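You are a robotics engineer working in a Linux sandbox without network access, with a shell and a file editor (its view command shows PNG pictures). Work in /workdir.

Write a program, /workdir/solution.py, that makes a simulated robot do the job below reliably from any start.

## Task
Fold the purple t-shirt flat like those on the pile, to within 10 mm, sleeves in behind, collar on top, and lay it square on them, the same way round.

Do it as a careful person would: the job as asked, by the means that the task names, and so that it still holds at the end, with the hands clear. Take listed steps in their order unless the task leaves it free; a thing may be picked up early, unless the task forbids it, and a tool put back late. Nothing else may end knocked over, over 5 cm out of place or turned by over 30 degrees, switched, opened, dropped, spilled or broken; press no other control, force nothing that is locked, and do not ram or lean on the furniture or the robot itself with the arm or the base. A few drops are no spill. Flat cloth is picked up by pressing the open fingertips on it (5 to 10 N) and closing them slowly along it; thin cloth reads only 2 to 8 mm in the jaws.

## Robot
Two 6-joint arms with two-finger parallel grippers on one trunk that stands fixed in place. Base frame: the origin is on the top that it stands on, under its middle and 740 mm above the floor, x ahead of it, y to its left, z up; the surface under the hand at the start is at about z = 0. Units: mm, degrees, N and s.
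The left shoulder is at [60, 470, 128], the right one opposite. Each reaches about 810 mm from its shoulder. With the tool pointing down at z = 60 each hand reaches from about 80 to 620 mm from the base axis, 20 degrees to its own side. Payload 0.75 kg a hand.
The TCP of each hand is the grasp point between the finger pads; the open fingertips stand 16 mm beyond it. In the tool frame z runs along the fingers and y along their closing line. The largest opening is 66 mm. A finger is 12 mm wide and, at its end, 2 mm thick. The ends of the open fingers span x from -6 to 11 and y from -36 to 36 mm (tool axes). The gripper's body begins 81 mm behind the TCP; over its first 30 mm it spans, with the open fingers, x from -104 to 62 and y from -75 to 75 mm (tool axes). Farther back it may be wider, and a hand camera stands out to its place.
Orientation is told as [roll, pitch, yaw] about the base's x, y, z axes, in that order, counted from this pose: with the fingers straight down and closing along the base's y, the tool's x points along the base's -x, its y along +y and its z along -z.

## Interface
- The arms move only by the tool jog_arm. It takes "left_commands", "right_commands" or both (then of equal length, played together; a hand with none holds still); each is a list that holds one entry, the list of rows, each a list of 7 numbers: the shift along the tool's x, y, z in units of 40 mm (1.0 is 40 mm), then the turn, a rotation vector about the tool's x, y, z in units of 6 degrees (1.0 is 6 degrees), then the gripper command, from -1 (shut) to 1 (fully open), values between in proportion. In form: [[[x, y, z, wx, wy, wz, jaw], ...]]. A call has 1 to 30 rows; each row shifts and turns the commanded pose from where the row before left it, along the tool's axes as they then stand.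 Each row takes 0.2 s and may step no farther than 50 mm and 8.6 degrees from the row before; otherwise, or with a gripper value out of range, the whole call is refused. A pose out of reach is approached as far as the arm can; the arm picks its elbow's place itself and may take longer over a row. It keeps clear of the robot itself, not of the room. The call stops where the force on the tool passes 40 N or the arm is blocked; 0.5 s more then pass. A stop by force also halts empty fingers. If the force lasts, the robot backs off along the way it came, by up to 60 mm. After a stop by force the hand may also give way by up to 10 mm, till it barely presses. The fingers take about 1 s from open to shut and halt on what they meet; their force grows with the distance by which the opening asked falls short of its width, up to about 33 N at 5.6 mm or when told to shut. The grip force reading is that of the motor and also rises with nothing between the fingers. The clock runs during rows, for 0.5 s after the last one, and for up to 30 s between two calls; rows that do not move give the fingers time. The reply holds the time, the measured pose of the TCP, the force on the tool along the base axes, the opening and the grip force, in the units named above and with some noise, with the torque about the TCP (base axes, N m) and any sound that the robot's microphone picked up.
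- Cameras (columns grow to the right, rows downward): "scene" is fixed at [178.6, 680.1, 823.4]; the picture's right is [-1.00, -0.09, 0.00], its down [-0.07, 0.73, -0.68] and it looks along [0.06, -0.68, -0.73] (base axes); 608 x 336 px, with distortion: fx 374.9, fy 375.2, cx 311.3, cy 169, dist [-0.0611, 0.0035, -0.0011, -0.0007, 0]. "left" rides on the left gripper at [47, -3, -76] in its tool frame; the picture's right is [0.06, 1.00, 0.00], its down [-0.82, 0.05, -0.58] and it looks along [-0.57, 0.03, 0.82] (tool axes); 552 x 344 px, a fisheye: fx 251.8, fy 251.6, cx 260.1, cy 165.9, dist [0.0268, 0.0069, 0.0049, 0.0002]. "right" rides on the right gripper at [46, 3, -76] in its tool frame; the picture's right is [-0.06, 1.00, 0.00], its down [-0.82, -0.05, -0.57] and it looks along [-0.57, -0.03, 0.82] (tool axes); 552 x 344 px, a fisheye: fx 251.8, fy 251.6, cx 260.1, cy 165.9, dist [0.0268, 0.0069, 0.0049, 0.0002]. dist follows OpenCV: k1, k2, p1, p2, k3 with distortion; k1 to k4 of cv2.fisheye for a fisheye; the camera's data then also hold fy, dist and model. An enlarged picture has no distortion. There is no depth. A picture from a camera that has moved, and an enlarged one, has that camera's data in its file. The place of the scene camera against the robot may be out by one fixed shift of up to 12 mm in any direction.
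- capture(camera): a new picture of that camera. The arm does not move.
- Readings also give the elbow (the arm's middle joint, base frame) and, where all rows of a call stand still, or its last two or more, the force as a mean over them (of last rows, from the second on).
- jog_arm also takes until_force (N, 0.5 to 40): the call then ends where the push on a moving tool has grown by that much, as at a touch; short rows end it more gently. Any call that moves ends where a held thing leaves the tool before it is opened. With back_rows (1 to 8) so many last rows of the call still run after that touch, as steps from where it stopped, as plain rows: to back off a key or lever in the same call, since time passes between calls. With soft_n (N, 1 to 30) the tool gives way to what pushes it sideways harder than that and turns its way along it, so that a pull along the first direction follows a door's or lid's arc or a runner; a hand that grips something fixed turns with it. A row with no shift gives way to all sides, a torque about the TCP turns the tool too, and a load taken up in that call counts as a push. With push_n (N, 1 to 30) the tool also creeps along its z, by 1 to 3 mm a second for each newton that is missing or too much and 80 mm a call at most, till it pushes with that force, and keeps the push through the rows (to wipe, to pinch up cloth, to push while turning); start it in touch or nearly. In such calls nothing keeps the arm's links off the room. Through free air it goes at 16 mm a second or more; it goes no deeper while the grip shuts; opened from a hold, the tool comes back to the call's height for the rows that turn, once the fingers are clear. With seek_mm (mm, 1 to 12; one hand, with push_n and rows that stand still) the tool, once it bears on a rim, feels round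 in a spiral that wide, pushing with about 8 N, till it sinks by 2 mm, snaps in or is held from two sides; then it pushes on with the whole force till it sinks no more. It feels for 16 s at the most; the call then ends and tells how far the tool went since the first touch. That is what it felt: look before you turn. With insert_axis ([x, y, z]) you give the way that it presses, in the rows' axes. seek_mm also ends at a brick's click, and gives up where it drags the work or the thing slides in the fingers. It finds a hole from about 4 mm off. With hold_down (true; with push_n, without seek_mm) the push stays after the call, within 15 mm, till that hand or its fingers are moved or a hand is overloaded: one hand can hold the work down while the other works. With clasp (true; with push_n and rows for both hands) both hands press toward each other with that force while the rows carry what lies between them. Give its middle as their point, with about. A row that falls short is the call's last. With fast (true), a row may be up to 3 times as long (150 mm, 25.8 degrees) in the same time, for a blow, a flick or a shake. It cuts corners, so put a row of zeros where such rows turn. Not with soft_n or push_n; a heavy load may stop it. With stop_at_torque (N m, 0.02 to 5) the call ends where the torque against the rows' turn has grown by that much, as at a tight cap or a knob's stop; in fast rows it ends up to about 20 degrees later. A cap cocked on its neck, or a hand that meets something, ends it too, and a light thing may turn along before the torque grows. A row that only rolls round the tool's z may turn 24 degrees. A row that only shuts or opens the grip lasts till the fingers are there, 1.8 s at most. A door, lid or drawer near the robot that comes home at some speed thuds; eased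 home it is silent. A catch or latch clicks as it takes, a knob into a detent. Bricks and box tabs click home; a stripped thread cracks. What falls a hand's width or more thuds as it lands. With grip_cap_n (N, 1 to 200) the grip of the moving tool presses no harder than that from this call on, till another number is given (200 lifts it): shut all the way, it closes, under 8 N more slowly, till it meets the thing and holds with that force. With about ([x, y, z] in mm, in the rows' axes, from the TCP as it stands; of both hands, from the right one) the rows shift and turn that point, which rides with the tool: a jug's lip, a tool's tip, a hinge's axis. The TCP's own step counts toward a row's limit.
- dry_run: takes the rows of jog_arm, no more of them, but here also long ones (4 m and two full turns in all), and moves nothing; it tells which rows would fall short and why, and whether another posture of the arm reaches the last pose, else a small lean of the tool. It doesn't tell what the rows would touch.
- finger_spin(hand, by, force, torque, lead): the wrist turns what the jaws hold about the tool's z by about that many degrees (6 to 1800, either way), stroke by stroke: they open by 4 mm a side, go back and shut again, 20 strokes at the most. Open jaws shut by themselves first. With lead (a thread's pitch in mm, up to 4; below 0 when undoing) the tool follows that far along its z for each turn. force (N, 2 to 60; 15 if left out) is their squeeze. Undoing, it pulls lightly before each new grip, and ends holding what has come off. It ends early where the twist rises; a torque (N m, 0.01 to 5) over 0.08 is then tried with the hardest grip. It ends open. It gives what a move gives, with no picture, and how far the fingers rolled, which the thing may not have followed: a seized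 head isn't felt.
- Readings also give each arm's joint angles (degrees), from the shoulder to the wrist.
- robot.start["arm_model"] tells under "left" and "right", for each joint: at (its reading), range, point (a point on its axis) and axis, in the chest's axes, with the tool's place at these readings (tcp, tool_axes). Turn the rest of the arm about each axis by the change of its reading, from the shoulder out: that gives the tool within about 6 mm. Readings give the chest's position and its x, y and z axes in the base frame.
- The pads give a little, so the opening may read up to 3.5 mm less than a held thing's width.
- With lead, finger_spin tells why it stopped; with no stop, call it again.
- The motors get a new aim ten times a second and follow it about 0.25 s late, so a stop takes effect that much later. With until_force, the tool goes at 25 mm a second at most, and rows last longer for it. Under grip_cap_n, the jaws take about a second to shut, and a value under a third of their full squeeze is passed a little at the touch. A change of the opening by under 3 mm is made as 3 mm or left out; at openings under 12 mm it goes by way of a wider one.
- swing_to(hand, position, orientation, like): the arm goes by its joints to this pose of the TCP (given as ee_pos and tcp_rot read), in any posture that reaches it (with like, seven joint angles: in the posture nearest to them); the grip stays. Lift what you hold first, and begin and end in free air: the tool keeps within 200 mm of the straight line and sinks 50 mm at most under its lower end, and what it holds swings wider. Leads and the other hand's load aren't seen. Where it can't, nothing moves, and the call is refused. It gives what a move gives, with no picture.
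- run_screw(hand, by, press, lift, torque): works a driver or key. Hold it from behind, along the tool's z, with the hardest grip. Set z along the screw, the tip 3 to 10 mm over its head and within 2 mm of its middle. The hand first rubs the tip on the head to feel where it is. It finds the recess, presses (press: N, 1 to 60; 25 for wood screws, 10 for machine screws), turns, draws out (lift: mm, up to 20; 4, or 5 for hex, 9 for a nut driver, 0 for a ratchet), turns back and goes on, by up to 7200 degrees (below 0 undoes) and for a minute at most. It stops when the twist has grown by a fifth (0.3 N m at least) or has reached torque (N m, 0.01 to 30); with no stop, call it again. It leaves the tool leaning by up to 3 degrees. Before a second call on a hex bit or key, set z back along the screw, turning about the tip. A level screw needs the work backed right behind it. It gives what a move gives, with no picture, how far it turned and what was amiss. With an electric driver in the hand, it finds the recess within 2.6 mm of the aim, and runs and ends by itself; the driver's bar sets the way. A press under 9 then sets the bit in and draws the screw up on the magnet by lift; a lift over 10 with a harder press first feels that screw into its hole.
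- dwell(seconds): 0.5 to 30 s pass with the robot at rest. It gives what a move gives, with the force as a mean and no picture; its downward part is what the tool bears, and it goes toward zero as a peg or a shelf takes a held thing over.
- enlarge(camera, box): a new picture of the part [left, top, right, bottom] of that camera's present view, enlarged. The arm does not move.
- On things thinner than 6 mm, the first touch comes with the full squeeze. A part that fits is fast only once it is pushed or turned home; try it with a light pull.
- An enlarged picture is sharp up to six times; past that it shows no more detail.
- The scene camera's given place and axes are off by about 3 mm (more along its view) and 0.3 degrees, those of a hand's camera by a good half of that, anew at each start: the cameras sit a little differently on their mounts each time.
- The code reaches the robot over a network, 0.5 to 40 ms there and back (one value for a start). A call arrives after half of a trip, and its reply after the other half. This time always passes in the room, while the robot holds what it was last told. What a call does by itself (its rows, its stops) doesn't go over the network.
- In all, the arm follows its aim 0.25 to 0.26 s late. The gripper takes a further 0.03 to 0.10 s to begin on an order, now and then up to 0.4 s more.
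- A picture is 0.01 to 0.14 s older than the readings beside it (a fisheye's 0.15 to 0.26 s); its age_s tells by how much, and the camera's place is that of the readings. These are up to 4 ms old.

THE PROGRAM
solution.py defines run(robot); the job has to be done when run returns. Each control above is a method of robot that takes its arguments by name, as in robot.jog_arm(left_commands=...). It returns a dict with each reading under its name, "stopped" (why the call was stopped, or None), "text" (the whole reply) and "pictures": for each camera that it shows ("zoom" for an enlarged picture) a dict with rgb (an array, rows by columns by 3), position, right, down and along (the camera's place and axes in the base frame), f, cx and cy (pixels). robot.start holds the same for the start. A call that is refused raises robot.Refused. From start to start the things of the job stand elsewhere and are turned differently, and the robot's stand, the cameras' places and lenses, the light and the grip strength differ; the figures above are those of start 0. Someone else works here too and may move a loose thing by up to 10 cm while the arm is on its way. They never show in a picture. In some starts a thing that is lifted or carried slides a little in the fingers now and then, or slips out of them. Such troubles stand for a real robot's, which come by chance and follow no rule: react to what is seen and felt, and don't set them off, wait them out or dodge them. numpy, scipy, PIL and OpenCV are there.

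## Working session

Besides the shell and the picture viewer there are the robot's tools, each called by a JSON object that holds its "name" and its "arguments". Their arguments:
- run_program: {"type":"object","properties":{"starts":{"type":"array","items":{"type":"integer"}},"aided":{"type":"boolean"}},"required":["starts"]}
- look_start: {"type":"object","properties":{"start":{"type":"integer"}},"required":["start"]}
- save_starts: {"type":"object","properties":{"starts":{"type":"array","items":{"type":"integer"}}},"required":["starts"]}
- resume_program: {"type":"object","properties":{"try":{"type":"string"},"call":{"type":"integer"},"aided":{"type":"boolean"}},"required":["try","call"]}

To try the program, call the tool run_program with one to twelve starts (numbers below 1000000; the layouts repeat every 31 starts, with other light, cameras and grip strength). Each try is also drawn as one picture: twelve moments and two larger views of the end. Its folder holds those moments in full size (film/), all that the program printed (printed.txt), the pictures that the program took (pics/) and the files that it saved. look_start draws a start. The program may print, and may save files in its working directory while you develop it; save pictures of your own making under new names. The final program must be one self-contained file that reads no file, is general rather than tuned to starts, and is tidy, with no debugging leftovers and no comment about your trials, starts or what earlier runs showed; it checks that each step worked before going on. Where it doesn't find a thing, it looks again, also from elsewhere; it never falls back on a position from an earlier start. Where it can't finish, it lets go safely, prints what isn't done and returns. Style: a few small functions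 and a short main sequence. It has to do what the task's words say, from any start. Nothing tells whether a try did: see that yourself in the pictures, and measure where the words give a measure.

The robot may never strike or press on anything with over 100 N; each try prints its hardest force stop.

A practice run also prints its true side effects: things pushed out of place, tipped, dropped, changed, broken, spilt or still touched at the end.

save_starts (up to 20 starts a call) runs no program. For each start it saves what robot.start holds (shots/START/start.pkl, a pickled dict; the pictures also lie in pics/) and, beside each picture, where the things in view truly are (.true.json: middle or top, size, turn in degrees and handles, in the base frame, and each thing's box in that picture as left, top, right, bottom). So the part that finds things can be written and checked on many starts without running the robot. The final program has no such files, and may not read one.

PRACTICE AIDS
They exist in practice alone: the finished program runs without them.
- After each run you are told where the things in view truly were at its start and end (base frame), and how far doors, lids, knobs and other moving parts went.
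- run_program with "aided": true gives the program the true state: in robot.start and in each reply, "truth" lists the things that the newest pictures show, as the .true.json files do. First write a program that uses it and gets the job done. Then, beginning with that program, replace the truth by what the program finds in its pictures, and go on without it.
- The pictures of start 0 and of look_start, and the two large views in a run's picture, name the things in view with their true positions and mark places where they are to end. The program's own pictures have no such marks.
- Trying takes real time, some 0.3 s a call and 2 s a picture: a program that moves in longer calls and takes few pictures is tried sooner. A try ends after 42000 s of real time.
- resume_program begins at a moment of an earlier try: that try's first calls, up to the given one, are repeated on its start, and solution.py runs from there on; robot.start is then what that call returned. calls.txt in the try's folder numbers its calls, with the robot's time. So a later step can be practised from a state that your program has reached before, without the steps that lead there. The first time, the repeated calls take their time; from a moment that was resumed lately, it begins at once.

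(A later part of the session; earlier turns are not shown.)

```bash
cd /workdir/src; cat hands.py; ls ../runs | tail -15; ls ../dev
```

```text
# ---------------------------------------------------------------- handling cloth

@dataclass
class Move:
    """One hand pinches at `grip`, closing along the bearing `line`, and follows `path`.

    The rows of the path are x, y, z and the turn about the upright. With `anchored`, one finger
    stays at `grip` and the other comes to it from along `line`.
    """
    grip: np.ndarray
    line: float
    path: np.ndarray
    opening: float = 42
    anchored: bool = True
    slack: float = 0.3
    lean: tuple = (0, 0)
    level: float = 0


def spaced(path):
    """The path without its first point, cut into short steps; its fourth column is an angle."""
    path = np.array(path, float)
    counts = np.ceil(norm(np.diff(path[:, :4], axis=0) * [1, 1, 1, 4]) / 70 + 1e-6).astype(int)
    return np.concatenate([np.linspace(a, b, n + 1)[1:] for a, b, n in zip(path, path[1:], counts)])


class Hands:
    """Pinches cloth, carries it and lets it go."""
    PINCHES = grid(range(-60, 61, 6), range(-42, 49, 3), (-8, 0, 8))
    CARRIES = grid((-60, -25, 0, 25, 60), range(-104, 105, 8), range(-104, 105, 8))

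    def __init__(self, arms):
        self.arms, self.heading = arms, {}

    def pinch_pose(self, hand, move, heading, partner):
        """The best heading near `heading` and its tool axes for this pinch, and what they cost."""
        turn, tilt, cant = self.PINCHES.T
        axes = hand_axes(heading + turn, tilt[:, None] * toward(heading + turn) + cant[:, None] * toward(heading + turn + 90))
        cost = abs(turn) / move.slack + 0.7 * abs(tilt) + 3 * abs(cant)
        middle = move.grip + move.anchored * move.opening / 2 * toward(move.line)
        cost += 1000 * (move.level < self.arms.pile_top / 2 and self.arms.over_pile(middle, move.opening / 2 + 10))
        for point in (at_height(move.grip, move.level - 7), at_height(middle, move.level + 35)):
            joints, strain = self.arms.strain(hand, point, axes, None if partner is None else point + partner)
            cost += 20 * strain + np.maximum(0, 45 - joints[:, 2]) + 0.03 * abs(joints[:, 5])
        best = cost.argmin()
        return heading + turn[best], axes[best], cost[best]

    def trail(self, hand, joints, heading, path, lean=(0, 0), partners=None):
        """Joint angles along a path, as upright (or at last as leaning) as the arm allows, and their cost."""
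        turn, tilt = self.CARRIES[:, 0], self.CARRIES[:, 1:]
        trail, total = [joints], 0
        for index, point in enumerate(path):
            axes = hand_axes(heading + point[3] + turn, tilt)
            options, strain = self.arms.strain(hand, point[:3], axes, None if partners is None else partners[index, :3])
            cost = norm(tilt - np.multiply(lean, (index + 1) / len(path))) + 2 * abs(turn) + 20 * strain
            cost += np.maximum(0, 45 - options[:, 2])
            travel = norm(options - trail[-1])
            jump = 5 * np.maximum(0, travel - 65)
            best = np.argmin(cost + jump + 0.004 * travel ** 2)
            total += cost[best] / len(path) + 20 * strain[best] + jump[best] + 0.0004 * travel[best] ** 2
            trail.append(options[best])
        return trail[1:], total

    def prepare(self, moves):
        """For each hand the pinch (middle, tool axes), the path's joint angles and its first heading; and the cost of all."""
        plans, total = {}, 0
        for hand, move in moves.items():
            other = next((moves[h] for h in moves if h != hand), None)
            options = []
            for side in (-90, 90):
                heading, axes, cost = self.pinch_pose(hand, move, move.line + side, other and at_height(other.grip - move.grip, 0))
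                middle = move.grip + move.anchored * move.opening / 2 * toward(heading - side)
                trail, more = self.trail(hand, inverse(hand, at_height(move.grip, move.level), axes), move.line + side,
                                         move.path, move.lean, other and other.path)
                options.append((cost + more, middle, axes, trail, move.line + side))
            cost, *plans[hand] = min(options, key=lambda option: option[0])
            total += cost
        return plans, total

    def touch(self, choices):
        """Sets the open fingertips on the cloth for the cheapest of these sets of moves {hand: Move}.

        Gives those moves, their plans, and for each hand a function from a place to joint angles that press there.
        """
        (plans, cost), moves = min(((self.prepare(moves), moves) for moves in choices), key=lambda option: option[0][1])
        print("touch", round(cost), {h: (m.grip.round(), round(m.line), np.round(m.path[-1]), plans[h][2][-1].round()) for h, m in moves.items()})  # DBG
        if cost > 900:
            raise Trouble("the cloth is out of reach")
        arms = self.arms
        pose = lambda hand, xy, z: inverse(hand, at_height(xy, z), plans[hand][1])
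        hover = {h: pose(h, plans[h][0], moves[h].level + 35) for h in moves}
        centre = np.mean([move.grip for move in moves.values()], 0)
        apart = {h: 60 * (moves[h].grip - centre) / (1 + norm(moves[h].grip - centre)) for h in moves}
        arms.plan(arms.others_away({h: [self.shifted(h, hover[h], [*apart[h], 110])] for h in moves}),
                  {h: moves[h].opening for h in moves})
        arms.plan({h: [self.shifted(h, hover[h], [0, 0, 50])] for h in moves})
        arms.plan({h: [hover[h]] for h in moves}, step=30)
        arms.play()
        lag = {h: arms.command[h] - arms.read(h) for h in moves}
        arms.plan({h: [pose(h, plans[h][0], moves[h].level + 3) + lag[h]] for h in moves}, step=12)
        try:
            arms.play()
        except Trouble as trouble:
            print("The cloth is thick here:", trouble)
        print("lag", {h: (arms.tip(h) - at_height(plans[h][0], moves[h].level + 3)).round(1) for h in moves})  # DBG
        depth = {h: max(moves[h].level, arms.tip(h)[2] - 6) - norm(moves[h].grip - SHOULDER[h][:2]) / 70 for h in moves}
        return moves, plans, lambda hand, xy, ease=0: pose(hand, xy, depth[hand] + ease) + lag[hand]

    def pinch(self, *choices):
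        """Takes hold for the cheapest of these sets of moves {hand: Move}; gives it and its joint paths."""
        arms = self.arms
        moves, plans, pressing = self.touch(choices)
        arms.plan({h: [pressing(h, plans[h][0])] for h in moves})
        anchored = any(move.anchored for move in moves.values())
        arms.plan({h: [pressing(h, moves[h].grip)] for h in moves}, dict.fromkeys(moves, 0), rows=6 if anchored else 1)
        arms.plan(rows=1)
        try:
            arms.play()
        except Trouble as trouble:
            print("The cloth is thick here:", trouble)
            arms.plan(opening=dict.fromkeys(moves, 0))
            arms.play()
        snap("pinch", *moves)  # DBG
        arms.holding |= set(moves)
        self.heading |= {h: plans[h][3] for h in moves}
        self.check()
        return moves, {h: plans[h][2] for h in moves}

    def slide(self, hand, start, end, ease=2):
        """Presses the open fingertips on the cloth at `start` and draws it along the table to `end`."""
        move = Move(start, bearing(end - start) + 90, np.array([[*end, 40, 0]]), opening=60, anchored=False)
        pressing = self.touch([{hand: move}])[2]
        for point in (start, end):
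            self.arms.plan({hand: [pressing(hand, point, ease)]}, step=15)
        self.arms.plan(rows=1)
        self.rise([hand])

    def carry(self, *choices):
        """Makes the cheapest of these sets of moves {hand: Move}; gives the one that it made."""
        moves, trails = self.pinch(*choices)
        self.run(trails, {h: moves[h].path for h in moves})
        return moves

    def follow(self, paths, step=48, lean=(0, 0)):
        """Carries what is held on along these paths {hand: rows of x, y, z, turn}."""
        partner = lambda hand: next((paths[h] for h in paths if h != hand), None)
        self.run({h: self.trail(h, self.arms.aim(h), self.heading[h], paths[h], lean, partner(h))[0] for h in paths}, paths, step)

    def run(self, trails, paths, step=48):
        self.heading |= {h: self.heading[h] + paths[h][-1][3] for h in paths}
        self.arms.plan(trails, step=step)
        self.arms.play()
        self.check()

    def check(self):
        if not all(self.arms.holds(hand) for hand in self.arms.holding):
            raise Trouble("the cloth is not in the jaws")

    def shifted(self, hand, joints, shift):
        """Joint angles with the fingertips shifted, leaning otherwise only where the arm needs it."""
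        tip, axes = forward(hand, joints)
        same, strain = self.arms.strain(hand, tip + shift, axes[None])
        if strain[0] == 0:
            return same[0]
        lean = np.degrees(np.arccos(min(1, -axes[2, 2]))) * toward(bearing(axes[:, 2]))
        heading = bearing((hand_axes(0, lean).T @ axes)[:, 1] * [-1, 1, 1]) - 90
        return self.trail(hand, joints, heading, [np.append(tip + shift, 0)], lean)[0][0]

    def release(self, direction, stroke=0, exact=False):
        """Opens the jaws toward that bearing, strokes the cloth flat by that much and rises."""
        arms = self.arms
        hands, arms.holding = sorted(arms.holding), set()
        snap("held", *hands)  # DBG
        if exact:
            arms.plan({h: [arms.aim(h) + arms.command[h] - arms.read(h)] for h in hands}, rows=2)
        for shift, rows in ((13, 3), (1 + stroke, 1)):
            arms.plan({h: [self.shifted(h, arms.aim(h), at_height(shift * toward(direction), 0))] for h in hands},
                      dict.fromkeys(hands, 30), step=20, rows=rows)
        self.rise(hands)

    def rise(self, hands):
        for height in (45, 80):
            self.arms.plan({h: [self.shifted(h, self.arms.aim(h), [0, 0, height])] for h in hands})
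        self.arms.play()
015_start11
015_start22
015_start24
016_start0
016_start1
016_start12
016_start14
016_start20
016_start21
016_start24
016_start26
016_start27
016_start3
016_start6
016_start9
__pycache__
cal2.py
cal3.py
calib0.py
calib1.py
charts.py
e1.py
e2.py
folds.py
lib.py
m1.py
maps.py
mock.py
offl.py
pr.py
pr2.py
sheet.py
sim.py
sites.py
sl.py
snaps.py
st1.py
t1.py
t2.py
t3.py
t4.py
t5.py
truth.pkl
```

```bash
cd /workdir/src; cat core.py
```

```text
"""Unfolds a crumpled t-shirt, folds it like those on the pile and lays it on them."""
from dataclasses import dataclass

import cv2
import numpy as np
from scipy import ndimage
from scipy.optimize import least_squares
from scipy.spatial import cKDTree
from scipy.spatial.transform import Rotation

HANDS = ("left", "right")
SIDE = {"left": 1, "right": -1}
SHOULDER = {"left": np.array([60.0, 470, 128]), "right": np.array([60.0, -470, 128])}
JOINT_LOW = np.array([-165, -98, 30, -100, 14, -165])
JOINT_HIGH = np.array([165, 65, 170, 100, 120, 165])
HAND_RIM = np.array([[x, s * y, -97] for x, y in ((-104, 0), (-104, 45), (0, 75), (62, 45), (62, 0))
                     for s in (-1, 1)], float)
FAR_LIMIT = 590
OPEN = 66
CELL = 2.0


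class Trouble(Exception):
    """A step did not work."""


# ---------------------------------------------------------------- geometry

def rot(axes, *angles):
    """Turns about moving axes in degrees, as matrices; the angles may be arrays."""
    result = np.eye(3)
    for axis, angle in zip(axes, angles):
        cross = np.cross(np.eye(3), np.eye(3)["XYZ".index(axis)])
        angle = np.radians(angle)[..., None, None]
        result = result @ (np.eye(3) + np.sin(angle) * cross + (1 - np.cos(angle)) * (cross @ cross))
    return result


def norm(v):
    return np.linalg.norm(v, axis=-1)


def bearing(v):
    return np.degrees(np.arctan2(v[..., 1], v[..., 0]))


def toward(angle):
    return np.stack([np.cos(np.radians(angle)), np.sin(np.radians(angle))], -1)


def wrap(angle, period=360):
    return (angle + period / 2) % period - period / 2


def at_height(xy, z):
    return np.concatenate([xy, np.broadcast_to(z, np.shape(xy)[:-1])[..., None]], -1)


def grid(*axes):
    return np.stack(np.meshgrid(*axes, indexing="ij"), -1).reshape(-1, len(axes)).astype(float)


@dataclass
class Frame:
    """A garment's place on the table: u runs across it to the right, v along it toward the collar."""
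    origin: np.ndarray
    angle: float

    def world(self, uv):
        return self.origin + np.asarray(uv) @ toward(np.array([self.angle - 90, self.angle]))

    def local(self, xy):
        return (xy - self.origin) @ toward(np.array([self.angle - 90, self.angle])).T


def forward(hand, joints):
    """Fingertip position and tool axes at these joint angles."""
    q = np.moveaxis(joints, -1, 0)
    upper, fore = rot("ZY", q[0], q[1]), rot("ZY", q[0], q[1] + q[2] - 90)
    axes = fore @ rot("XYX", *q[3:]) @ rot("Y", 90)
    return SHOULDER[hand] + upper @ [60, 0, 300] + 300 * fore[..., 0] + 216 * axes[..., 2], axes


def inverse(hand, tip, axes):
    """Joint angles for a fingertip pose; a stretched arm where it is out of reach."""
    wrist = tip - 216 * axes[..., 2] - SHOULDER[hand]
    span = norm(wrist)
    rise = np.degrees(np.arcsin(wrist[..., 2] / span))
    upper, fore = (np.degrees(np.arccos(np.clip((a * a + span ** 2 - b * b) / (2 * a * span), -1, 1)))
                   for a, b in ((305.94, 300), (300, 305.94)))
    rest = np.swapaxes(rot("ZY", bearing(wrist), fore - rise), -1, -2) @ axes @ rot("Y", -90)
    arm = np.stack([bearing(wrist), 78.69 - rise - upper, 11.31 + upper + fore], -1)
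    return np.concatenate([arm, Rotation.from_matrix(rest).as_euler("XYX", degrees=True)], -1)


def hand_axes(heading, tilt):
    """Tool axes with the jaws closing across `heading`, the fingers tilted along the vectors `tilt`."""
    swing = Rotation.from_rotvec(at_height(tilt[..., ::-1] * [1, -1], 0), degrees=True).as_matrix()
    return swing @ rot("Z", heading) @ np.diag([-1.0, 1, -1])


# ---------------------------------------------------------------- arms

class Arms:
    """Moves both arms along joint paths, allowing for the offsets of their joint readings."""

    def __init__(self, robot):
        self.robot, self.reply = robot, robot.start
        self.offset = {hand: np.zeros(6) for hand in HANDS}
        self.command = {hand: self.read(hand) for hand in HANDS}
        self.opening = {hand: OPEN for hand in HANDS}
        self.queue, self.holding = [], set()
        self.pile, self.pile_size, self.pile_top = None, None, 0.0

    def read(self, hand):
        axes = rot("ZYX", *self.reply[hand + "_tcp_rot"][::-1]) @ np.diag([-1.0, 1, -1])
        return inverse(hand, self.reply[hand + "_ee_pos"] + 16 * axes[:, 2], axes)

    def tip(self, hand):
        return forward(hand, self.read(hand) + self.offset[hand])[0]

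    def aim(self, hand):
        """Joint angles at the end of all that is planned."""
        return (self.queue[-1][0] if self.queue else self.command)[hand] + self.offset[hand]

    def holds(self, hand):
        return self.reply[hand + "_finger_gap"] > 0.8

    def over_pile(self, points, margin):
        return (abs(self.pile.local(points[..., :2])) < self.pile_size / 2 + margin).all(-1)

    def strain(self, hand, tip, axes, partner=None, room=0):
        """Joint angles for candidate poses, and how far each breaks a joint limit or a clearance."""
        joints = inverse(hand, tip, axes)
        wrist = tip - 216 * axes[:, :, 2]
        cost = abs(joints - np.clip(joints, JOINT_LOW, JOINT_HIGH)).sum(1)
        cost += np.maximum(0, norm(wrist - SHOULDER[hand]) - 598)
        rim = np.asarray(tip)[..., None, :] + HAND_RIM @ np.swapaxes(axes, 1, 2)
        floor = 15 + (self.pile_top * self.over_pile(rim, 15) if self.pile else 0)
        gaps = [rim[..., 2] - floor, FAR_LIMIT - rim[..., 0]]
        elbow, foot = SHOULDER[hand] + rot("ZY", joints[:, 0], joints[:, 1]) @ [60, 0, 300], SHOULDER[hand] - [0, 0, 105]
        forearm, fingers = np.linspace(wrist, elbow, 4, axis=1), (wrist + 208 * axes[:, :, 2])[:, None]
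        for part, to_foot, to_mast in ((rim, 143, 52), (fingers, 160, 85), (forearm, 180, 106)):
            gaps.append(norm(part - foot) - to_foot)
            gaps.append(np.hypot(part[..., 0] + 0.42 * np.maximum(0, part[..., 2] - 100), part[..., 1]) - to_mast - room)
        if partner is not None:
            for part, size in ((rim, 20), (wrist[:, None], 65)):
                gaps.append((part - (tip + partner) / 2) @ (tip - partner) / norm(tip - partner) - size)
        return joints, cost + sum(np.maximum(0, -gap.min(1)) for gap in gaps)

    def plan(self, paths=None, opening=None, step=48.0, rows=1):
        """Queues rows along joint paths {hand: [joints, ...]}, while the jaws go evenly to `opening`."""
        joints, jaws = self.queue[-1] if self.queue else (self.command, self.opening)
        count = max(map(len, paths.values())) if paths else 1
        fine, cost = {}, np.full(count * 12, 1e-6)
        for hand in HANDS:
            path = [np.clip(q, JOINT_LOW, JOINT_HIGH) - self.offset[hand] for q in (paths or {}).get(hand, [])]
            path = np.array([joints[hand], *path])
            fine[hand] = ndimage.map_coordinates(
                path, grid(np.linspace(0, len(path) - 1, len(cost) + 1), range(6)).T, order=1,
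                mode="nearest").reshape(-1, 6)
            tips, axes = forward(hand, fine[hand])
            turns = Rotation.from_matrix(np.swapaxes(axes[:-1], 1, 2) @ axes[1:]).magnitude()
            cost = np.max([cost, norm(np.diff(tips - 16 * axes[..., 2], axis=0)) / step, np.degrees(turns) / 8.2], 0)
        total = np.concatenate([[0], np.cumsum(cost)])
        rows = max(rows, int(np.ceil(total[-1])))
        for part in np.arange(1, rows + 1) / rows:
            self.queue.append((
                {h: np.array([np.interp(part * total[-1], total, q) for q in fine[h].T]) for h in HANDS},
                {h: jaws[h] + part * ((opening or {}).get(h, jaws[h]) - jaws[h]) for h in HANDS}))

    def rows(self, hand, states):
        tips, axes = forward(hand, np.array([self.command[hand]] + [joints[hand] for joints, _ in states]))
        shift = np.einsum("nij,ni->nj", axes[:-1], np.diff(tips - 16 * axes[..., 2], axis=0))
        turn = Rotation.from_matrix(np.swapaxes(axes[:-1], 1, 2) @ axes[1:]).as_rotvec(degrees=True)
        jaws = np.clip([2 * opening[hand] / OPEN - 1 for _, opening in states], -1, 1)
        return np.column_stack([shift / 40, turn / 6, jaws]).tolist()

    def play(self):
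        """Runs the queued rows; raises Trouble where the robot ends them early."""
        queue, self.queue = self.queue, []
        for first in range(0, len(queue), 30):
            states = queue[first:first + 30]
            moving = [h for h in HANDS if any(norm(q[h] - self.command[h]) > 1e-6 or jaws[h] != self.opening[h]
                                              for q, jaws in states)] or HANDS
            self.reply = self.robot.jog_arm(**{hand + "_commands": [self.rows(hand, states)] for hand in moving})
            self.command, self.opening = states[-1]
            if self.reply["stopped"] or "out of reach" in self.reply["text"]:
                self.command = {h: self.read(h) if h in moving else self.command[h] for h in HANDS}
                raise Trouble(self.reply["stopped"] or "a pose was out of reach")

    def others_away(self, paths):
        """These paths, and for each other empty hand one to its resting place."""
        return {h: [np.array([10 * SIDE[h], -25, 100, 0, 100, 0])] for h in HANDS if h not in self.holding} | paths


# ---------------------------------------------------------------- cameras

@dataclass
class Picture:
    hand: str
    joints: np.ndarray
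    rgb: np.ndarray


class Eyes:
    """The two hand cameras: choosing views, calibrating the joint offsets, mapping the table."""

    def __init__(self, arms):
        self.arms, self.lens, self.mount = arms, {}, {}
        self.random = np.random.default_rng(0)
        for hand in HANDS:
            self.lens[hand] = lens = arms.robot.start["pictures"][hand]
            tip, axes = forward(hand, arms.read(hand))
            self.mount[hand] = (axes.T @ (lens["position"] - tip),
                                axes.T @ np.column_stack([lens["right"], lens["down"], lens["along"]]))

    def camera(self, hand, joints):
        tip, axes = forward(hand, joints)
        return tip + axes @ self.mount[hand][0], axes @ self.mount[hand][1]

    def project(self, hand, joints, points, margin=0):
        """Pixels of points, and how well each is seen from above (0 where the fingers hide it)."""
        lens, (place, axes) = self.lens[hand], self.camera(hand, joints)
        sight = points - place[..., None, :]
        local = sight @ axes
        off_axis = norm(local[..., :2]) + 1e-9
        angle = np.arctan2(off_axis, local[..., 2])
        radius = angle * np.polyval([*lens["dist"][::-1], 1], angle ** 2)
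        shift = local[..., :2] * (radius / off_axis)[..., None] * [lens["f"], lens["fy"]]
        pixels = shift + [lens["cx"], lens["cy"]]
        across, down = abs(shift[..., 0]), shift[..., 1]
        clear = ((down < 0.28 * np.clip(across - 90, 0, 130) - 66 - margin)
                 | (across < 0.24 * np.maximum(0, down + 35) + 68 - margin))
        clear &= (norm(shift) < 255 - margin) & (abs(pixels[..., 1] - 171.5) < 169 - margin)
        return pixels, clear * (-sight[..., 2] / norm(sight)).clip(0) ** 2 / norm(sight)

    def views(self, hand, target, heights, count=3000):
        """Random safe joint angles at which the hand's camera looks toward `target`."""
        draw = lambda low, high: self.random.uniform(low, high, count)
        place, turn = self.mount[hand]
        spread = 0.45 * heights[1] + max(0, norm(target[:2] - SHOULDER[hand][:2]) - 500)
        camera = target + at_height(toward(draw(0, 360)) * draw(0, spread)[:, None], draw(*heights))
        sight = target - camera
        axes = rot("ZYZ", bearing(sight), np.degrees(np.arccos(sight[:, 2] / norm(sight))), draw(-180, 180))
        axes = axes @ rot("XY", draw(-32, 30), draw(-25, 25)) @ turn.T
        tips = camera - axes @ place
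        joints, cost = self.arms.strain(hand, tips, axes, room=55)
        return joints[(cost == 0) & (tips[:, 2] > self.arms.pile_top + 110) & (joints[:, 2] > 38) & (joints[:, 2] < 135)]

    def take(self, hand, views):
        """Pictures from these views, with the other arm out of the way."""
        pictures = []
        for joints in sorted(views, key=lambda q: q[5] * np.sign(views[0][5] - self.arms.aim(hand)[5])):
            self.arms.plan(self.arms.others_away({hand: [joints]}), {hand: OPEN})
            self.arms.plan(rows=2)
            try:
                self.arms.play()
            except (Trouble, self.arms.robot.Refused) as trouble:
                print("A view was left out:", trouble)
                continue
            rgb = self.arms.robot.capture(camera=hand)["pictures"][hand]["rgb"]
            pictures.append(Picture(hand, self.arms.read(hand), rgb))
        return pictures

    def cover(self, hand, points, heights, most=4):
        """Pictures that together show `points` from as nearly above as the arm allows."""
        views = self.views(hand, points.mean(0), heights)
        quality = self.project(hand, views, points, margin=6)[1]
        quality = np.sqrt(quality / quality.max())
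        quality[quality < 0.5 * quality.max(0)] = 0
        chosen, have = [], np.zeros(len(points))
        while len(chosen) < most and (not chosen or (have[quality.max(0) > 0] == 0).any()):
            travel = abs(views - (chosen[-1] if chosen else self.arms.aim(hand))).max(1)
            best = np.argmax(np.maximum(quality - have, 0).sum(1) * (1 - travel / 1500))
            chosen.append(views[best])
            have = np.maximum(have, quality[best])
        return self.take(hand, chosen)

    def chart(self, pictures, low, high, height):
        """The pictures laid on the level plane at `height`, without what the pile hides there."""
        shape = ((np.asarray(high) - low) / CELL).astype(int)
        points = at_height(low + CELL * grid(range(shape[0]), range(shape[1])), height)
        rgb, best = np.zeros((*shape, 3), np.uint8), np.zeros(shape)
        for picture in pictures:
            joints = picture.joints + self.arms.offset[picture.hand]
            pixels, quality = self.project(picture.hand, joints, points)
            if self.arms.pile and height < self.arms.pile_top / 2:
                camera = self.camera(picture.hand, joints)[0]
                for part in np.linspace(0, self.arms.pile_top / camera[2], 4):
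                    quality[self.arms.over_pile(points + part * (camera - points), 9)] = 0
            better = quality.reshape(shape) > best
            laid = cv2.remap(picture.rgb, pixels.reshape(*shape, 2).astype(np.float32), None, cv2.INTER_LINEAR)
            rgb[better], best[better] = laid[better], quality.reshape(shape)[better]
        return Chart(np.asarray(low), rgb, best > 0)

    def sight_print(self, hand, mark):
        """Joint angles and pixels of the print's marks, from a variety of wrist postures."""
        views = self.views(hand, mark, (260, 540), 12000)
        ring = mark + at_height(85 * toward(np.arange(0, 360, 45)), 0)
        pixels, quality = self.project(hand, views, ring, margin=12)
        good = quality.min(1) > 0.45 * quality.min(1).max()
        views, traits = views[good], np.column_stack([views[good], pixels[good].mean(1) / 3])
        chosen = [0]
        while len(chosen) < 10:
            chosen.append(np.argmax(cKDTree(traits[chosen]).query(traits)[0]))
        found = [(picture.joints, self.chart([picture], mark[:2] - 200, mark[:2] + 200, mark[2]).marks())
                 for picture in self.take(hand, views[chosen])]
        return [(joints, self.project(hand, joints + self.arms.offset[hand], at_height(marks, mark[2]))[0])
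                for joints, marks in found if marks is not None]

    def calibrate(self, mark):
        """Fits joint offsets and camera mounts to views of the print near `mark`; gives its height."""
        sightings = {hand: [] for hand in HANDS}
        for hand in HANDS * 3:
            if len(sightings[hand]) < 7:
                sightings[hand] += self.sight_print(hand, mark)
        if min(map(len, sightings.values())) < 5:
            raise Trouble("the print on the pile was not seen often enough")
        spread = np.tile([1.2, 0.5, 0.5, 4, 4, 4, 0.2, 0.2, 0.2, 1, 1, 1], 2)
        mounts = dict(self.mount)

        def misfit(x):
            errors = []
            for hand, values in zip(HANDS, (x[9:] * spread).reshape(2, 12)):
                self.arms.offset[hand] = values[:6]
                self.mount[hand] = mounts[hand][0] + values[9:], mounts[hand][1] @ rot("XYZ", *values[6:9])
                joints, pixels = map(np.array, zip(*sightings[hand]))
                errors += [self.project(hand, joints + values[:6], x[:9].reshape(3, 3))[0] - pixels]
            return np.append(np.concatenate(errors) / 0.6, x[9:])

        rough = least_squares(misfit, np.append(np.tile(mark, 3), np.zeros(24)))
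        fit = least_squares(misfit, rough.x, loss="soft_l1")
        if np.percentile(abs(misfit(fit.x)[:-24]), 85) > 3.5:
            self.arms.offset, self.mount = {hand: np.zeros(6) for hand in HANDS}, mounts
            raise Trouble("the views of the pile do not agree")
        print("CAL", list(map(len, sightings.values())), np.percentile(abs(fit.fun[:-24]), 85).round(2), fit.x[:9], self.arms.offset)  # DBG
        return fit.x[:9].reshape(3, 3).mean(0)


@dataclass
class Chart:
    """A top view of the table; rows run along x, columns along y."""
    corner: np.ndarray
    rgb: np.ndarray
    seen: np.ndarray

    def __post_init__(self):
        red, green, blue = np.moveaxis(cv2.GaussianBlur(self.rgb.astype(np.float32), (0, 0), 0.7), -1, 0)
        total = red + green + blue + 20
        self.green = green
        self.purple = self.seen & (blue - green > 0.04 * total) & (red - green > 0.02 * total)
        self.cloth = ndimage.binary_fill_holes(self.purple)
        self.yellow = self.seen & self.cloth & (green - blue > 0.07 * total)
        self.xy = self.corner + CELL * np.stack(np.indices(self.seen.shape), -1)

    def at(self, layer, points):
        cells = np.moveaxis(points - self.corner, -1, 0) / CELL
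        return ndimage.map_coordinates(layer.astype(np.float32), cells, order=0)

    def note(self):
        """Middle of the largest yellow print on purple cloth, or None."""
        spot = self.yellow & largest(ndimage.binary_dilation(self.yellow, iterations=4))
        return self.xy[spot].mean(0) if spot.sum() > 80 else None

    def marks(self):
        """The note's middle and a point in the left and the right half of the lettering, or None."""
        note = self.note()
        if note is None:
            return None
        top = ndimage.binary_fill_holes(ndimage.binary_closing(self.purple, iterations=6))
        top = ndimage.binary_erosion(top, iterations=2) & (norm(self.xy - note) < 125)
        ink = top * np.maximum(0, self.green / np.median(self.green[top]) - 1.4)
        yellow = ndimage.binary_propagation(self.yellow & (ink > 0), mask=ink > 0.1)
        white = largest(ndimage.binary_dilation((ink > 0.3) & ~yellow, iterations=5)) & ~yellow & (ink > 0)
        if min(yellow.sum(), white.sum()) < 80 or not self.seen[ndimage.binary_dilation(yellow | white)].all():
            return None
        note, middle = (np.average(self.xy[part], 0, ink[part]) for part in (yellow, white))
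        variance, axes = np.linalg.eigh(np.cov(self.xy[white].T, aweights=ink[white]))
        half = axes[:, 1] * np.sqrt(variance[1]) * np.sign(np.linalg.det([axes[:, 1], note - middle]))
        return np.array([note, middle - half, middle + half]) if variance[0] < 64 and 33 < norm(half) < 48 else None


def largest(mask):
    labels, _ = ndimage.label(mask)
    return labels == 1 + np.argmax(np.bincount(labels.ravel(), minlength=2)[1:])


# ---------------------------------------------------------------- the shirt

HALF_PATTERN = np.array([[157, 0], [157, 255], [195, 240], [247, 322], [157, 380], [62, 418], [53, 435], [22, 425]], float)
PATTERN = np.concatenate([HALF_PATTERN, HALF_PATTERN[::-1] * [-1, 1]])


def trace(polygon, spacing):
    """Evenly spaced points round a counter-clockwise polygon, and the bearings of its outward normals."""
    closed = np.vstack([polygon, polygon[:1]])
    along = np.concatenate([[0], np.cumsum(norm(np.diff(closed, axis=0)))])
    points = np.column_stack([np.interp(np.arange(0, along[-1], spacing), along, c) for c in closed.T])
    return points, bearing(np.roll(points, -1, 0) - np.roll(points, 1, 0)) - 90


OUTLINE, OUTLINE_NORMALS = trace(PATTERN, 6)
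NECK = OUTLINE[:, 1] > 412
SHOULDERS = (OUTLINE[:, 1] > 385) & ~NECK
HEM = OUTLINE[:, 1] < 1
SIDES = (OUTLINE[:, 1] < 220) & ~HEM
SLEEVES = abs(OUTLINE[:, 0]) > 175


def shape_terms(uv):
    """The terms by which the pattern may shift, shear and bend at these places."""
    u, v = np.moveaxis((np.asarray(uv) - [0, 220]) / 200, -1, 0)
    return np.stack([np.ones_like(u), u, v, u * v, v * v], -1)


class Shirt:
    """The shirt as one chart shows it: its edge, and the place where its pattern fits that best."""

    def __init__(self, chart, before=None):
        self.chart, self.mask = chart, largest(ndimage.binary_opening(chart.cloth))
        self.area = self.mask.sum() * CELL ** 2
        if self.area < 8000:
            raise Trouble("the shirt is not in view")
        self.points = chart.xy[self.mask]
        contour = cv2.findContours(self.mask.astype(np.uint8), cv2.RETR_EXTERNAL, cv2.CHAIN_APPROX_NONE)[0][0]
        edge = ndimage.gaussian_filter1d(chart.corner + CELL * contour[:, 0, ::-1], 1.2, axis=0, mode="wrap")
        self.edge, self.normals = trace(edge, 4)
        self.tree = cKDTree(self.edge)
        if before:
            self.frame, self.warp, self.fits = before.frame, before.warp, self.match(before.frame, before.warp, 12)[0]
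        else:
            self.frame, self.warp, self.fits = max(map(self.refine, self.guesses()), key=lambda fit: fit[2] @ (1 + NECK))

    def guesses(self):
        peaks = []
        for angle in range(0, 360, 3):
            own, seen = np.nonzero(abs(wrap(OUTLINE_NORMALS[:, None] + angle - 90 - self.normals)) < 20)
            origins = self.edge[seen] - Frame(np.zeros(2), angle).world(OUTLINE)[own]
            votes, *bins = np.histogram2d(*origins.T, [np.arange(-900, 1300, 8)] * 2, weights=1.0 + NECK[own])
            votes = cv2.GaussianBlur(votes, (3, 3), 0.8)
            cell = np.unravel_index(votes.argmax(), votes.shape)
            peaks.append((votes.max(), Frame(bins[0][list(cell)] + 4.0, angle)))
        return [frame for _, frame in sorted(peaks, key=lambda peak: -peak[0])[:12]]

    def match(self, frame, warp, reach):
        """Which points of the pattern lie within reach of the edge, the edge's normals there and how far off it is."""
        points = frame.world(OUTLINE) + shape_terms(OUTLINE) @ warp
        distance, near = self.tree.query(points)
        fits = (distance < reach) & (abs(wrap(OUTLINE_NORMALS + frame.angle - 90 - self.normals[near])) < 35)
        normals = toward(self.normals[near][fits])
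        return fits, normals, ((self.edge[near] - points)[fits] * normals).sum(1)

    def refine(self, frame):
        """Draws the pattern onto the edge, letting it give a little; tells which of its points get there."""
        warp, stiffness = np.zeros((5, 2)), np.diag(np.repeat([0.02, 0.4, 0.4, 1.2, 1.2], 2))
        for reach in (14, 18, 18, 18, 16, 14, 12, 10, 8, 8):
            fits, normals, errors = self.match(frame, warp, reach)
            slope = (shape_terms(OUTLINE[fits])[:, :, None] * normals[:, None]).reshape(-1, 10)
            warp = np.linalg.solve(slope.T @ slope + stiffness, slope.T @ (errors + slope @ warp.ravel())).reshape(5, 2)
        return frame, warp, fits

    def place(self, uv):
        """Where these places of the pattern lie on the table."""
        return self.frame.world(uv) + shape_terms(uv) @ self.warp

    def course(self, start, end):
        return bearing(self.place(end) - self.place(start))

    def covered(self, us, vs):
        """Those of these places of the pattern on which cloth lies."""
        places = grid(us, vs)
        places = places[self.chart.at(self.mask, self.place(places)) > 0]
        if len(places) == 0:
            raise Trouble("the shirt is not where it lay")
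        return places

    def fit(self, part, side=0):
        """The share of that part of the pattern (on that side) which lies on the edge."""
        return self.fits[part & (OUTLINE[:, 0] * side >= 0)].mean()

    def face_up(self):
        chest = norm(self.chart.xy[self.chart.yellow & self.mask] - self.place([0, 318])) < 55
        return chest.sum() > 100
```

```bash
cd /workdir; for s in 0 1 9 12 20 27 6 14 24 26 3 21; do echo "== $s: $(ls runs/016_start$s | grep '^c[0-9]' | sed 's/.pkl//' | tr '\n' ' ')"; grep -E "TROUBLE|thick" runs/016_start$s/log.txt | cut -c1-150; done; cat src/dbg.py | head -70
```

```text
== 0: c01_pile c02_heap c03_loosen c04_rope c05_corners c06_shoulders c07_smooth c08_smooth c09_rope c10_corners c11_shoulders c12_smooth c13_smooth c14_slideR c15_sleeve c16_corner c17_sleeve c18_corner c19_half c20_pile c21_end c22_end 
== 1: c01_pile c02_heap c03_loosen c04_rope c05_corners c06_shoulders c07_rope c08_corners c09_rope c10_corners c11_shoulders c12_smooth c13_smooth c14_sleeve c15_corner c16_sleeve c17_corner c18_half c19_pile c20_end 
The cloth is thick here: a pose was out of reach
TROUBLE the cloth is not in the jaws
TROUBLE 2 stopped in row 8 (left hand): the force on the tool passed its limit at 40 N (the readings are from after the stop); the commanded pose is n
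== 9: c01_pile c02_heap c03_loosen c04_rope c05_corners c06_rope c07_failed c08_loosen c09_rope c10_corners c11_rope c12_corners 
TROUBLE the cloth is out of reach
== 12: c01_pile c02_heap c03_loosen c04_rope c05_corners c06_shoulders c07_smooth c08_smooth c09_slideR c10_pullR c11_shoulders c12_smooth c13_smooth c14_slideL c15_sleeve c16_corner c17_sleeve c18_corner c19_half c20_pile c21_end c22_end 
== 20: c01_pile c02_heap c03_loosen c04_rope c05_corners c06_rope c07_failed c08_rope c09_corners c10_rope c11_corners c12_shoulders c13_smooth c14_smooth c15_sleeve c16_corner c17_sleeve c18_corner c19_half c20_pile c21_end 
TROUBLE the cloth is out of reach
TROUBLE the cloth is not in the jaws
== 27: c01_pile c02_heap c03_loosen c04_rope c05_corners c06_shoulders c07_smooth c08_smooth c09_pullR c10_sweepR c11_rope c12_corners c13_rope c14_corners c15_rope c16_corners 
== 6: c01_pile c02_heap c03_loosen c04_rope c05_corners c06_rope c07_corners c08_rope c09_corners c10_shoulders c11_smooth c12_smooth c13_sleeve c14_failed c15_failed 
TROUBLE the cloth is not in the jaws
TROUBLE the cloth is not in the jaws
== 14: c01_pile c02_heap c03_loosen c04_rope c05_corners c06_failed c07_shoulders c08_smooth c09_smooth c10_sweepL c11_slideL c12_sleeve c13_corner c14_sleeve c15_failed c16_corner c17_half c18_pile c19_failed c20_pile c21_end c22_end 
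TROUBLE the cloth is not in the jaws
TROUBLE the cloth is not in the jaws
TROUBLE a pose was out of reach
== 24: c01_pile c02_heap c03_loosen c04_rope c05_corners c06_failed c07_failed c08_shoulders c09_smooth c10_smooth c11_pullR c12_sweepR c13_rope c14_corners 
TROUBLE the cloth is not in the jaws
TROUBLE the cloth is not in the jaws
== 26: c01_pile c02_heap c03_loosen c04_rope c05_failed c06_loosen c07_rope c08_corners c09_loosen c10_rope c11_corners 
TROUBLE stopped in row 2 (right hand): the held thing left the tool; the commanded pose is now the measured one
== 3: c01_pile c02_heap c03_loosen c04_rope c05_corners c06_shoulders c07_smooth c08_smooth c09_sleeve c10_corner c11_sleeve c12_corner c13_half c14_pile c15_end 
TROUBLE the cloth is out of reach
== 21: c01_pile c02_heap c03_loosen c04_rope c05_corners c06_shoulders c07_smooth c08_smooth c09_sleeve c10_corner c11_sleeve c12_failed c13_corner c14_failed c15_half c16_pile c17_failed c18_pile c19_failed 
TROUBLE the cloth is not in the jaws
TROUBLE the cloth is not in the jaws
TROUBLE a pose was out of reach
TROUBLE the cloth is not in the jaws

# ================================================================ development only
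import sys as _sys, os as _os, time as _time, pickle as _pickle, traceback as _tb
np.set_printoptions(precision=1, suppress=True, linewidth=200)
class Spy:
    def __init__(s, robot):
        s.robot, s.start, s.Refused = robot, robot.start, robot.Refused
        s.n, s.t, s.truth, s.charts, s.arms = 0, robot.start['time'], robot.start.get('truth'), 0, None
    def thing(s, name):
        c = [t for t in s.truth or [] if name in t['name']]
        return max(c, key=lambda t: t['centre'][2]) if c else None
    def __getattr__(s, name):
        def call(**k):
            t = _time.time(); r = getattr(s.robot, name)(**k); s.n += 1
            if r.get('truth'):
                new = {x['name'] for x in r['truth']}
                s.truth = r['truth'] + [x for x in s.truth or [] if x['name'] not in new]
            if name == 'jog_arm':
                who = '<'.join(f.name for f in _tb.extract_stack()[-3:-7:-1] if f.name not in ('run', 'job'))
                msg = f"#{s.n} {who} t={r['time']:.1f} dt={r['time']-s.t:.1f} real={_time.time()-t:.0f}"
                for h in HANDS:
                    if h + '_commands' in k:
                        msg += f" | {h[0]} p={np.round(r[h+'_ee_pos']).astype(int).tolist()} F={np.round(r[h+'_wrist_force']).astype(int).tolist()} gap={r[h+'_finger_gap']}"
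                extra = [l for l in r['text'].split('\n') if not l.startswith(('left_', 'right_', 'time', 'chest', 'stops so far', 'left joints', 'right joints'))]
                print(msg, *extra, flush=True); s.t = r['time']
            return r
        return call
SPY = None
def show(chart, name, marks=(), lines=()):
    SPY.charts += 1
    name = f'{SPY.charts:02d}_{name}'
    sh = SPY.thing('choir')
    _pickle.dump(dict(corner=chart.corner, rgb=chart.rgb, seen=chart.seen, truth=sh, pile=SPY.thing('folded'), call=SPY.n,
                      marks=[np.array(m) for m in marks], lines=[np.array(l) for l in lines]), open(f'c{name}.pkl', 'wb'))
    print(f'== chart {name} after call {SPY.n}', {k: np.round(v, 2).tolist() for k, v in (sh or {}).items() if k in ('own_corners', 'neck', 'lies_open', 'top_z', 'centre')}, flush=True)
def start_no(): return int(_os.getcwd().split('start')[-1].split('_')[0])
def run(robot):
    global SPY
    out = _sys.stdout; _sys.stdout = open('log.txt', 'w', buffering=1); SPY = Spy(robot); print(_time.ctime())
    try: job(SPY)
    except Exception: _tb.print_exc(file=_sys.stdout)
    print('END', _time.ctime()); _sys.stdout = out
def save(j):
    d = {k: v for k, v in j.__dict__.items() if k not in ('arms', 'eyes', 'hands')}
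    a = {k: v for k, v in j.arms.__dict__.items() if k not in ('robot', 'reply')}
    conv = lambda x: {k: (('F', v.origin, v.angle) if isinstance(v, Frame) else v) for k, v in x.items()}
    _pickle.dump((conv(d), conv(a), j.eyes.mount), open(f's{SPY.n}.state', 'wb'))
def restore(j, path):
    d, a, j.eyes.mount = _pickle.load(open(path, 'rb'))
    conv = lambda x: {k: (Frame(*v[1:]) if isinstance(v, tuple) and v[0] == 'F' else v) for k, v in x.items()}
    j.__dict__.update(conv(d)); j.arms.__dict__.update(conv(a))
def snap(tag, *cams):
    for c in cams:
        SPY.capture(camera=c); print(f'   snap {tag} {c} {SPY.n}')
def side_views(j, middle, level, tag):
    hand = 'right' if middle[1] < 0 else 'left'; rng = np.random.default_rng(1); place, turn = j.eyes.mount[hand]; n = 6000
    target = np.append(middle, level); az = rng.uniform(0, 360, n)
    cam = target + at_height(toward(az) * rng.uniform(230, 300, n)[:, None], rng.uniform(60, 130, n)); sight = target - cam
    axes = rot("ZYZ", bearing(sight), np.degrees(np.arccos(sight[:, 2] / norm(sight))), rng.uniform(-180, 180, n)) @ rot("X", np.full(n, -24.0)) @ turn.T
    tips = cam - axes @ place; q, cost = j.arms.strain(hand, tips, axes, room=30)
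    ok = (cost == 0) & (tips[:, 2] > level + 45) & (q[:, 2] > 38) & (q[:, 2] < 150) & ((axes @ turn)[:, 2, 1] < -0.7)
    if not ok.any(): return
    q, az = q[ok], az[ok]; first = np.argmin(abs(q[:, 3]) + abs(q[:, 5])); second = np.argmax(np.minimum(abs(wrap(az - az[first])), 80) - 0.1 * abs(q[:, 3]))
    for k in (first, second):
        up = j.hands.shifted(hand, q[k], [0, 0, 130])
        try:
            j.arms.plan(j.arms.others_away({hand: [up]}), {hand: OPEN}); j.arms.plan({hand: [q[k]]}); j.arms.plan(rows=2); j.arms.play()
            snap(tag, hand); j.arms.plan({hand: [up]})
        except Exception as e: print('side view', e)
    j.arms.play()
```

```bash
cd /workdir/dev; cat charts.py | head -60; python charts.py 016 0.85 6 c170 '0:half|end' '1:half|end' '12:half|end' '14:half|end' '3:half|end' '20:half|end' '21:half|failed'
```

```text
"""charts.py RUN scale ncol [x0,x1,y0,y1] start:pattern ...  -> /tmp/a.png (x up, y left)"""
import sys,glob,pickle,numpy as np,cv2,os,re
run=sys.argv[1]; sc=float(sys.argv[2]); nc=int(sys.argv[3]); win=sys.argv[4]; ims=[]
for a in sys.argv[5:]:
    s,pat=(a.split(':')+['*'])[:2]; r=run
    if '/' in s: r,s=s.split('/')
    d=f'/workdir/runs/{r}_start{s}' if r!='m' else f'/tmp/m_start{s}'
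    fs=[f for f in sorted(glob.glob(d+'/c[0-9]*.pkl')) if pat=='*' or re.search(pat,os.path.basename(f)[1:-4])]
    if os.environ.get('LAST'): fs=fs[-int(os.environ['LAST']):]
    for f in fs:
        c=pickle.load(open(f,'rb')); H,W=c['seen'].shape; cell=c.get('cell',2.)
        if win=='all': x0,y0=c['corner']; x1,y1=x0+H*cell,y0+W*cell
        elif win[0]=='c':
            R=float(win[1:]); m=np.concatenate([np.reshape(l,(-1,2)) for l in c['lines']]) if c['lines'] else np.array([c['corner']+np.array([H,W])*cell/2]); m=(m.min(0)+m.max(0))/2; x0,x1,y0,y1=m[0]-R,m[0]+R,m[1]-R,m[1]+R
        else: x0,x1,y0,y1=map(float,win.split(','))
        h,w=int((x1-x0)*sc),int((y1-y0)*sc)
        M=np.float32([[-1/sc/cell,0,(y1-c['corner'][1])/cell],[0,-1/sc/cell,(x1-c['corner'][0])/cell]])
        src=c['rgb'][:,:,::-1]
        if sc*cell<0.8: src=cv2.GaussianBlur(src,(0,0),0.35/(sc*cell))
        im=cv2.warpAffine(src,M,(w,h),flags=cv2.WARP_INVERSE_MAP|cv2.INTER_LINEAR)
        g=float(os.environ.get('GAM',0.8)); im=(255*(im/255.)**g).astype(np.uint8)
        px=lambda p:np.c_[(y1-np.atleast_2d(p)[:,1])*sc,(x1-np.atleast_2d(p)[:,0])*sc].round().astype(np.int32)
        if not os.environ.get('NOL'):
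            for l in c['lines']: cv2.polylines(im,[px(l)],True,(0,200,0),1)
        for m in c['marks']: cv2.drawMarker(im,tuple(px(m)[0]),(0,255,255),0,9)
        if not os.environ.get('NOG'):
            log=open(d+'/log.txt').read().split('== chart '+os.path.basename(f)[1:-4])[1].split('== chart')[0]
            for g in re.findall(r"'(left|right)': \(array\(\[\s*(-?\d+)\.,\s*(-?\d+)\.\]\), (-?\d+)",log):
                p=np.array(g[1:3],float); e=np.array([np.cos(np.radians(float(g[3]))),np.sin(np.radians(float(g[3])))])
                col=(0,255,255) if g[0]=='left' else (255,0,255); cv2.line(im,tuple(px(p)[0]),tuple(px(p+35*e)[0]),col,1); cv2.circle(im,tuple(px(p)[0]),3,col,1)
        t=c['truth']
        if t and not os.environ.get('NOT'):
            for k,p in enumerate(t['own_corners']+[t['neck']]): cv2.circle(im,tuple(px(p)[0]),2,[(0,0,255),(0,128,255),(255,255,0),(0,255,0),(255,255,255)][k],-1)
        if c['pile'] and os.environ.get('PILE'):
            p=c['pile']; a=np.radians(p['yaw']); R=np.array([[np.cos(a),np.sin(a)],[-np.sin(a),np.cos(a)]])
            cv2.polylines(im,[px(np.array([[1,1],[1,-1],[-1,-1],[-1,1]])*[94.5,114.5]@R+p['centre'][:2])],True,(0,0,255),1)
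        n=f"{s} {os.path.basename(f)[1:-4]}"+(f" z{t['top_z']:.0f}" if t else '')
        cv2.putText(im,n,(2,11),0,0.4,(0,0,0),3); cv2.putText(im,n,(2,11),0,0.4,(0,255,255),1); ims.append(im)
    if os.environ.get('ROW'):
        while len(ims)%nc: ims.append(np.zeros_like(ims[0]))
h=max(i.shape[0] for i in ims); w=max(i.shape[1] for i in ims)
ims=[np.pad(i,((0,h-i.shape[0]+1),(0,w-i.shape[1]+1),(0,0))) for i in ims]
while len(ims)%nc: ims.append(np.zeros_like(ims[0]))
cv2.imwrite(os.environ.get('OUT','/tmp/a.png'),np.vstack([np.hstack(ims[i:i+nc]) for i in range(0,len(ims),nc)]))
```

View /tmp/a.png

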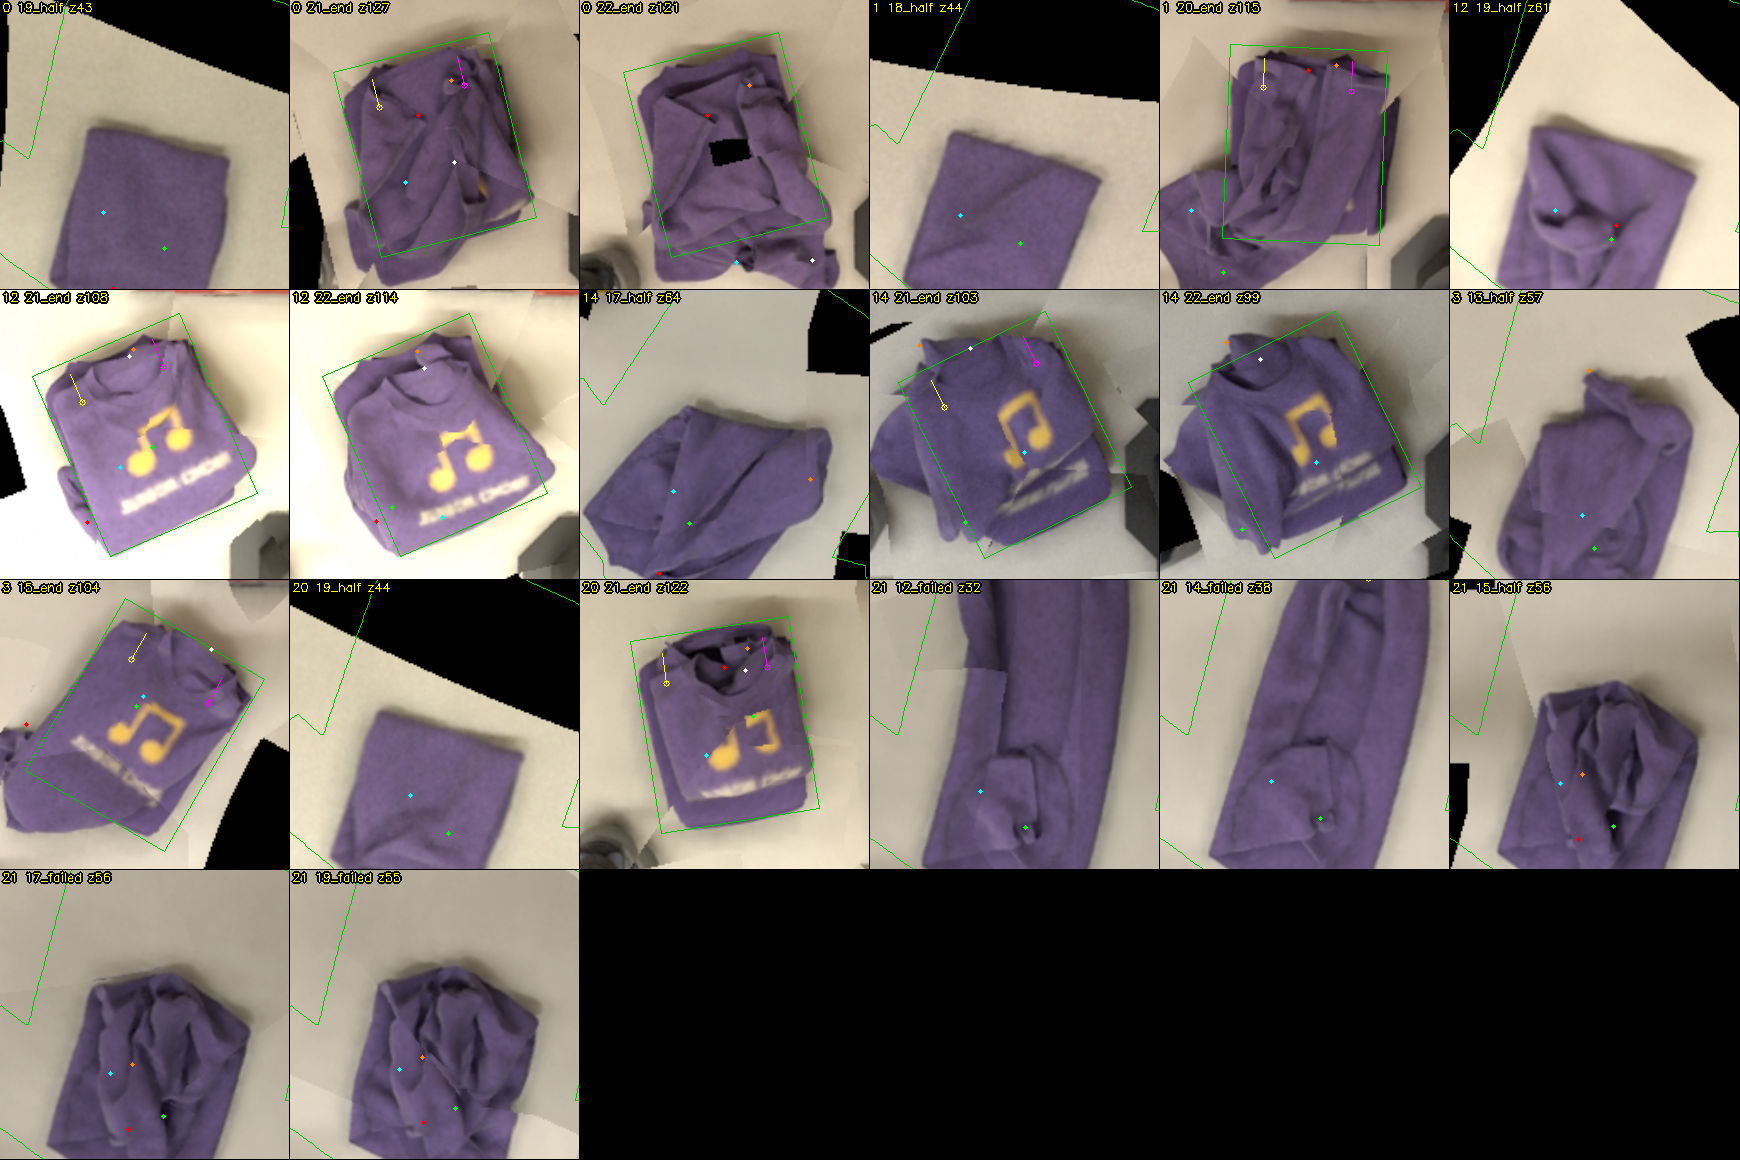

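```bash
cd /workdir/dev; ROW=1 NOL=1 python charts.py 016 0.27 10 0,640,-120,560 '0:loosen|rope|corners|shoulders|failed' '1:loosen|rope|corners|shoulders|failed' '9:loosen|rope|corners|shoulders|failed' '12:loosen|rope|corners|shoulders|failed' '20:loosen|rope|corners|shoulders|failed' '27:loosen|rope|corners|shoulders|failed'; cp /tmp/a.png /tmp/b.png;  ROW=1 NOL=1 python charts.py 016 0.27 10 0,640,-120,560 '6:loosen|rope|corners|shoulders|failed' '14:loosen|rope|corners|shoulders|06_failed' '24:loosen|rope|corners|shoulders|failed' '26:loosen|rope|corners|shoulders|failed' '3:loosen|rope|corners|shoulders' '21:loosen|rope|corners|shoulders'
```

```text
(no output)
```

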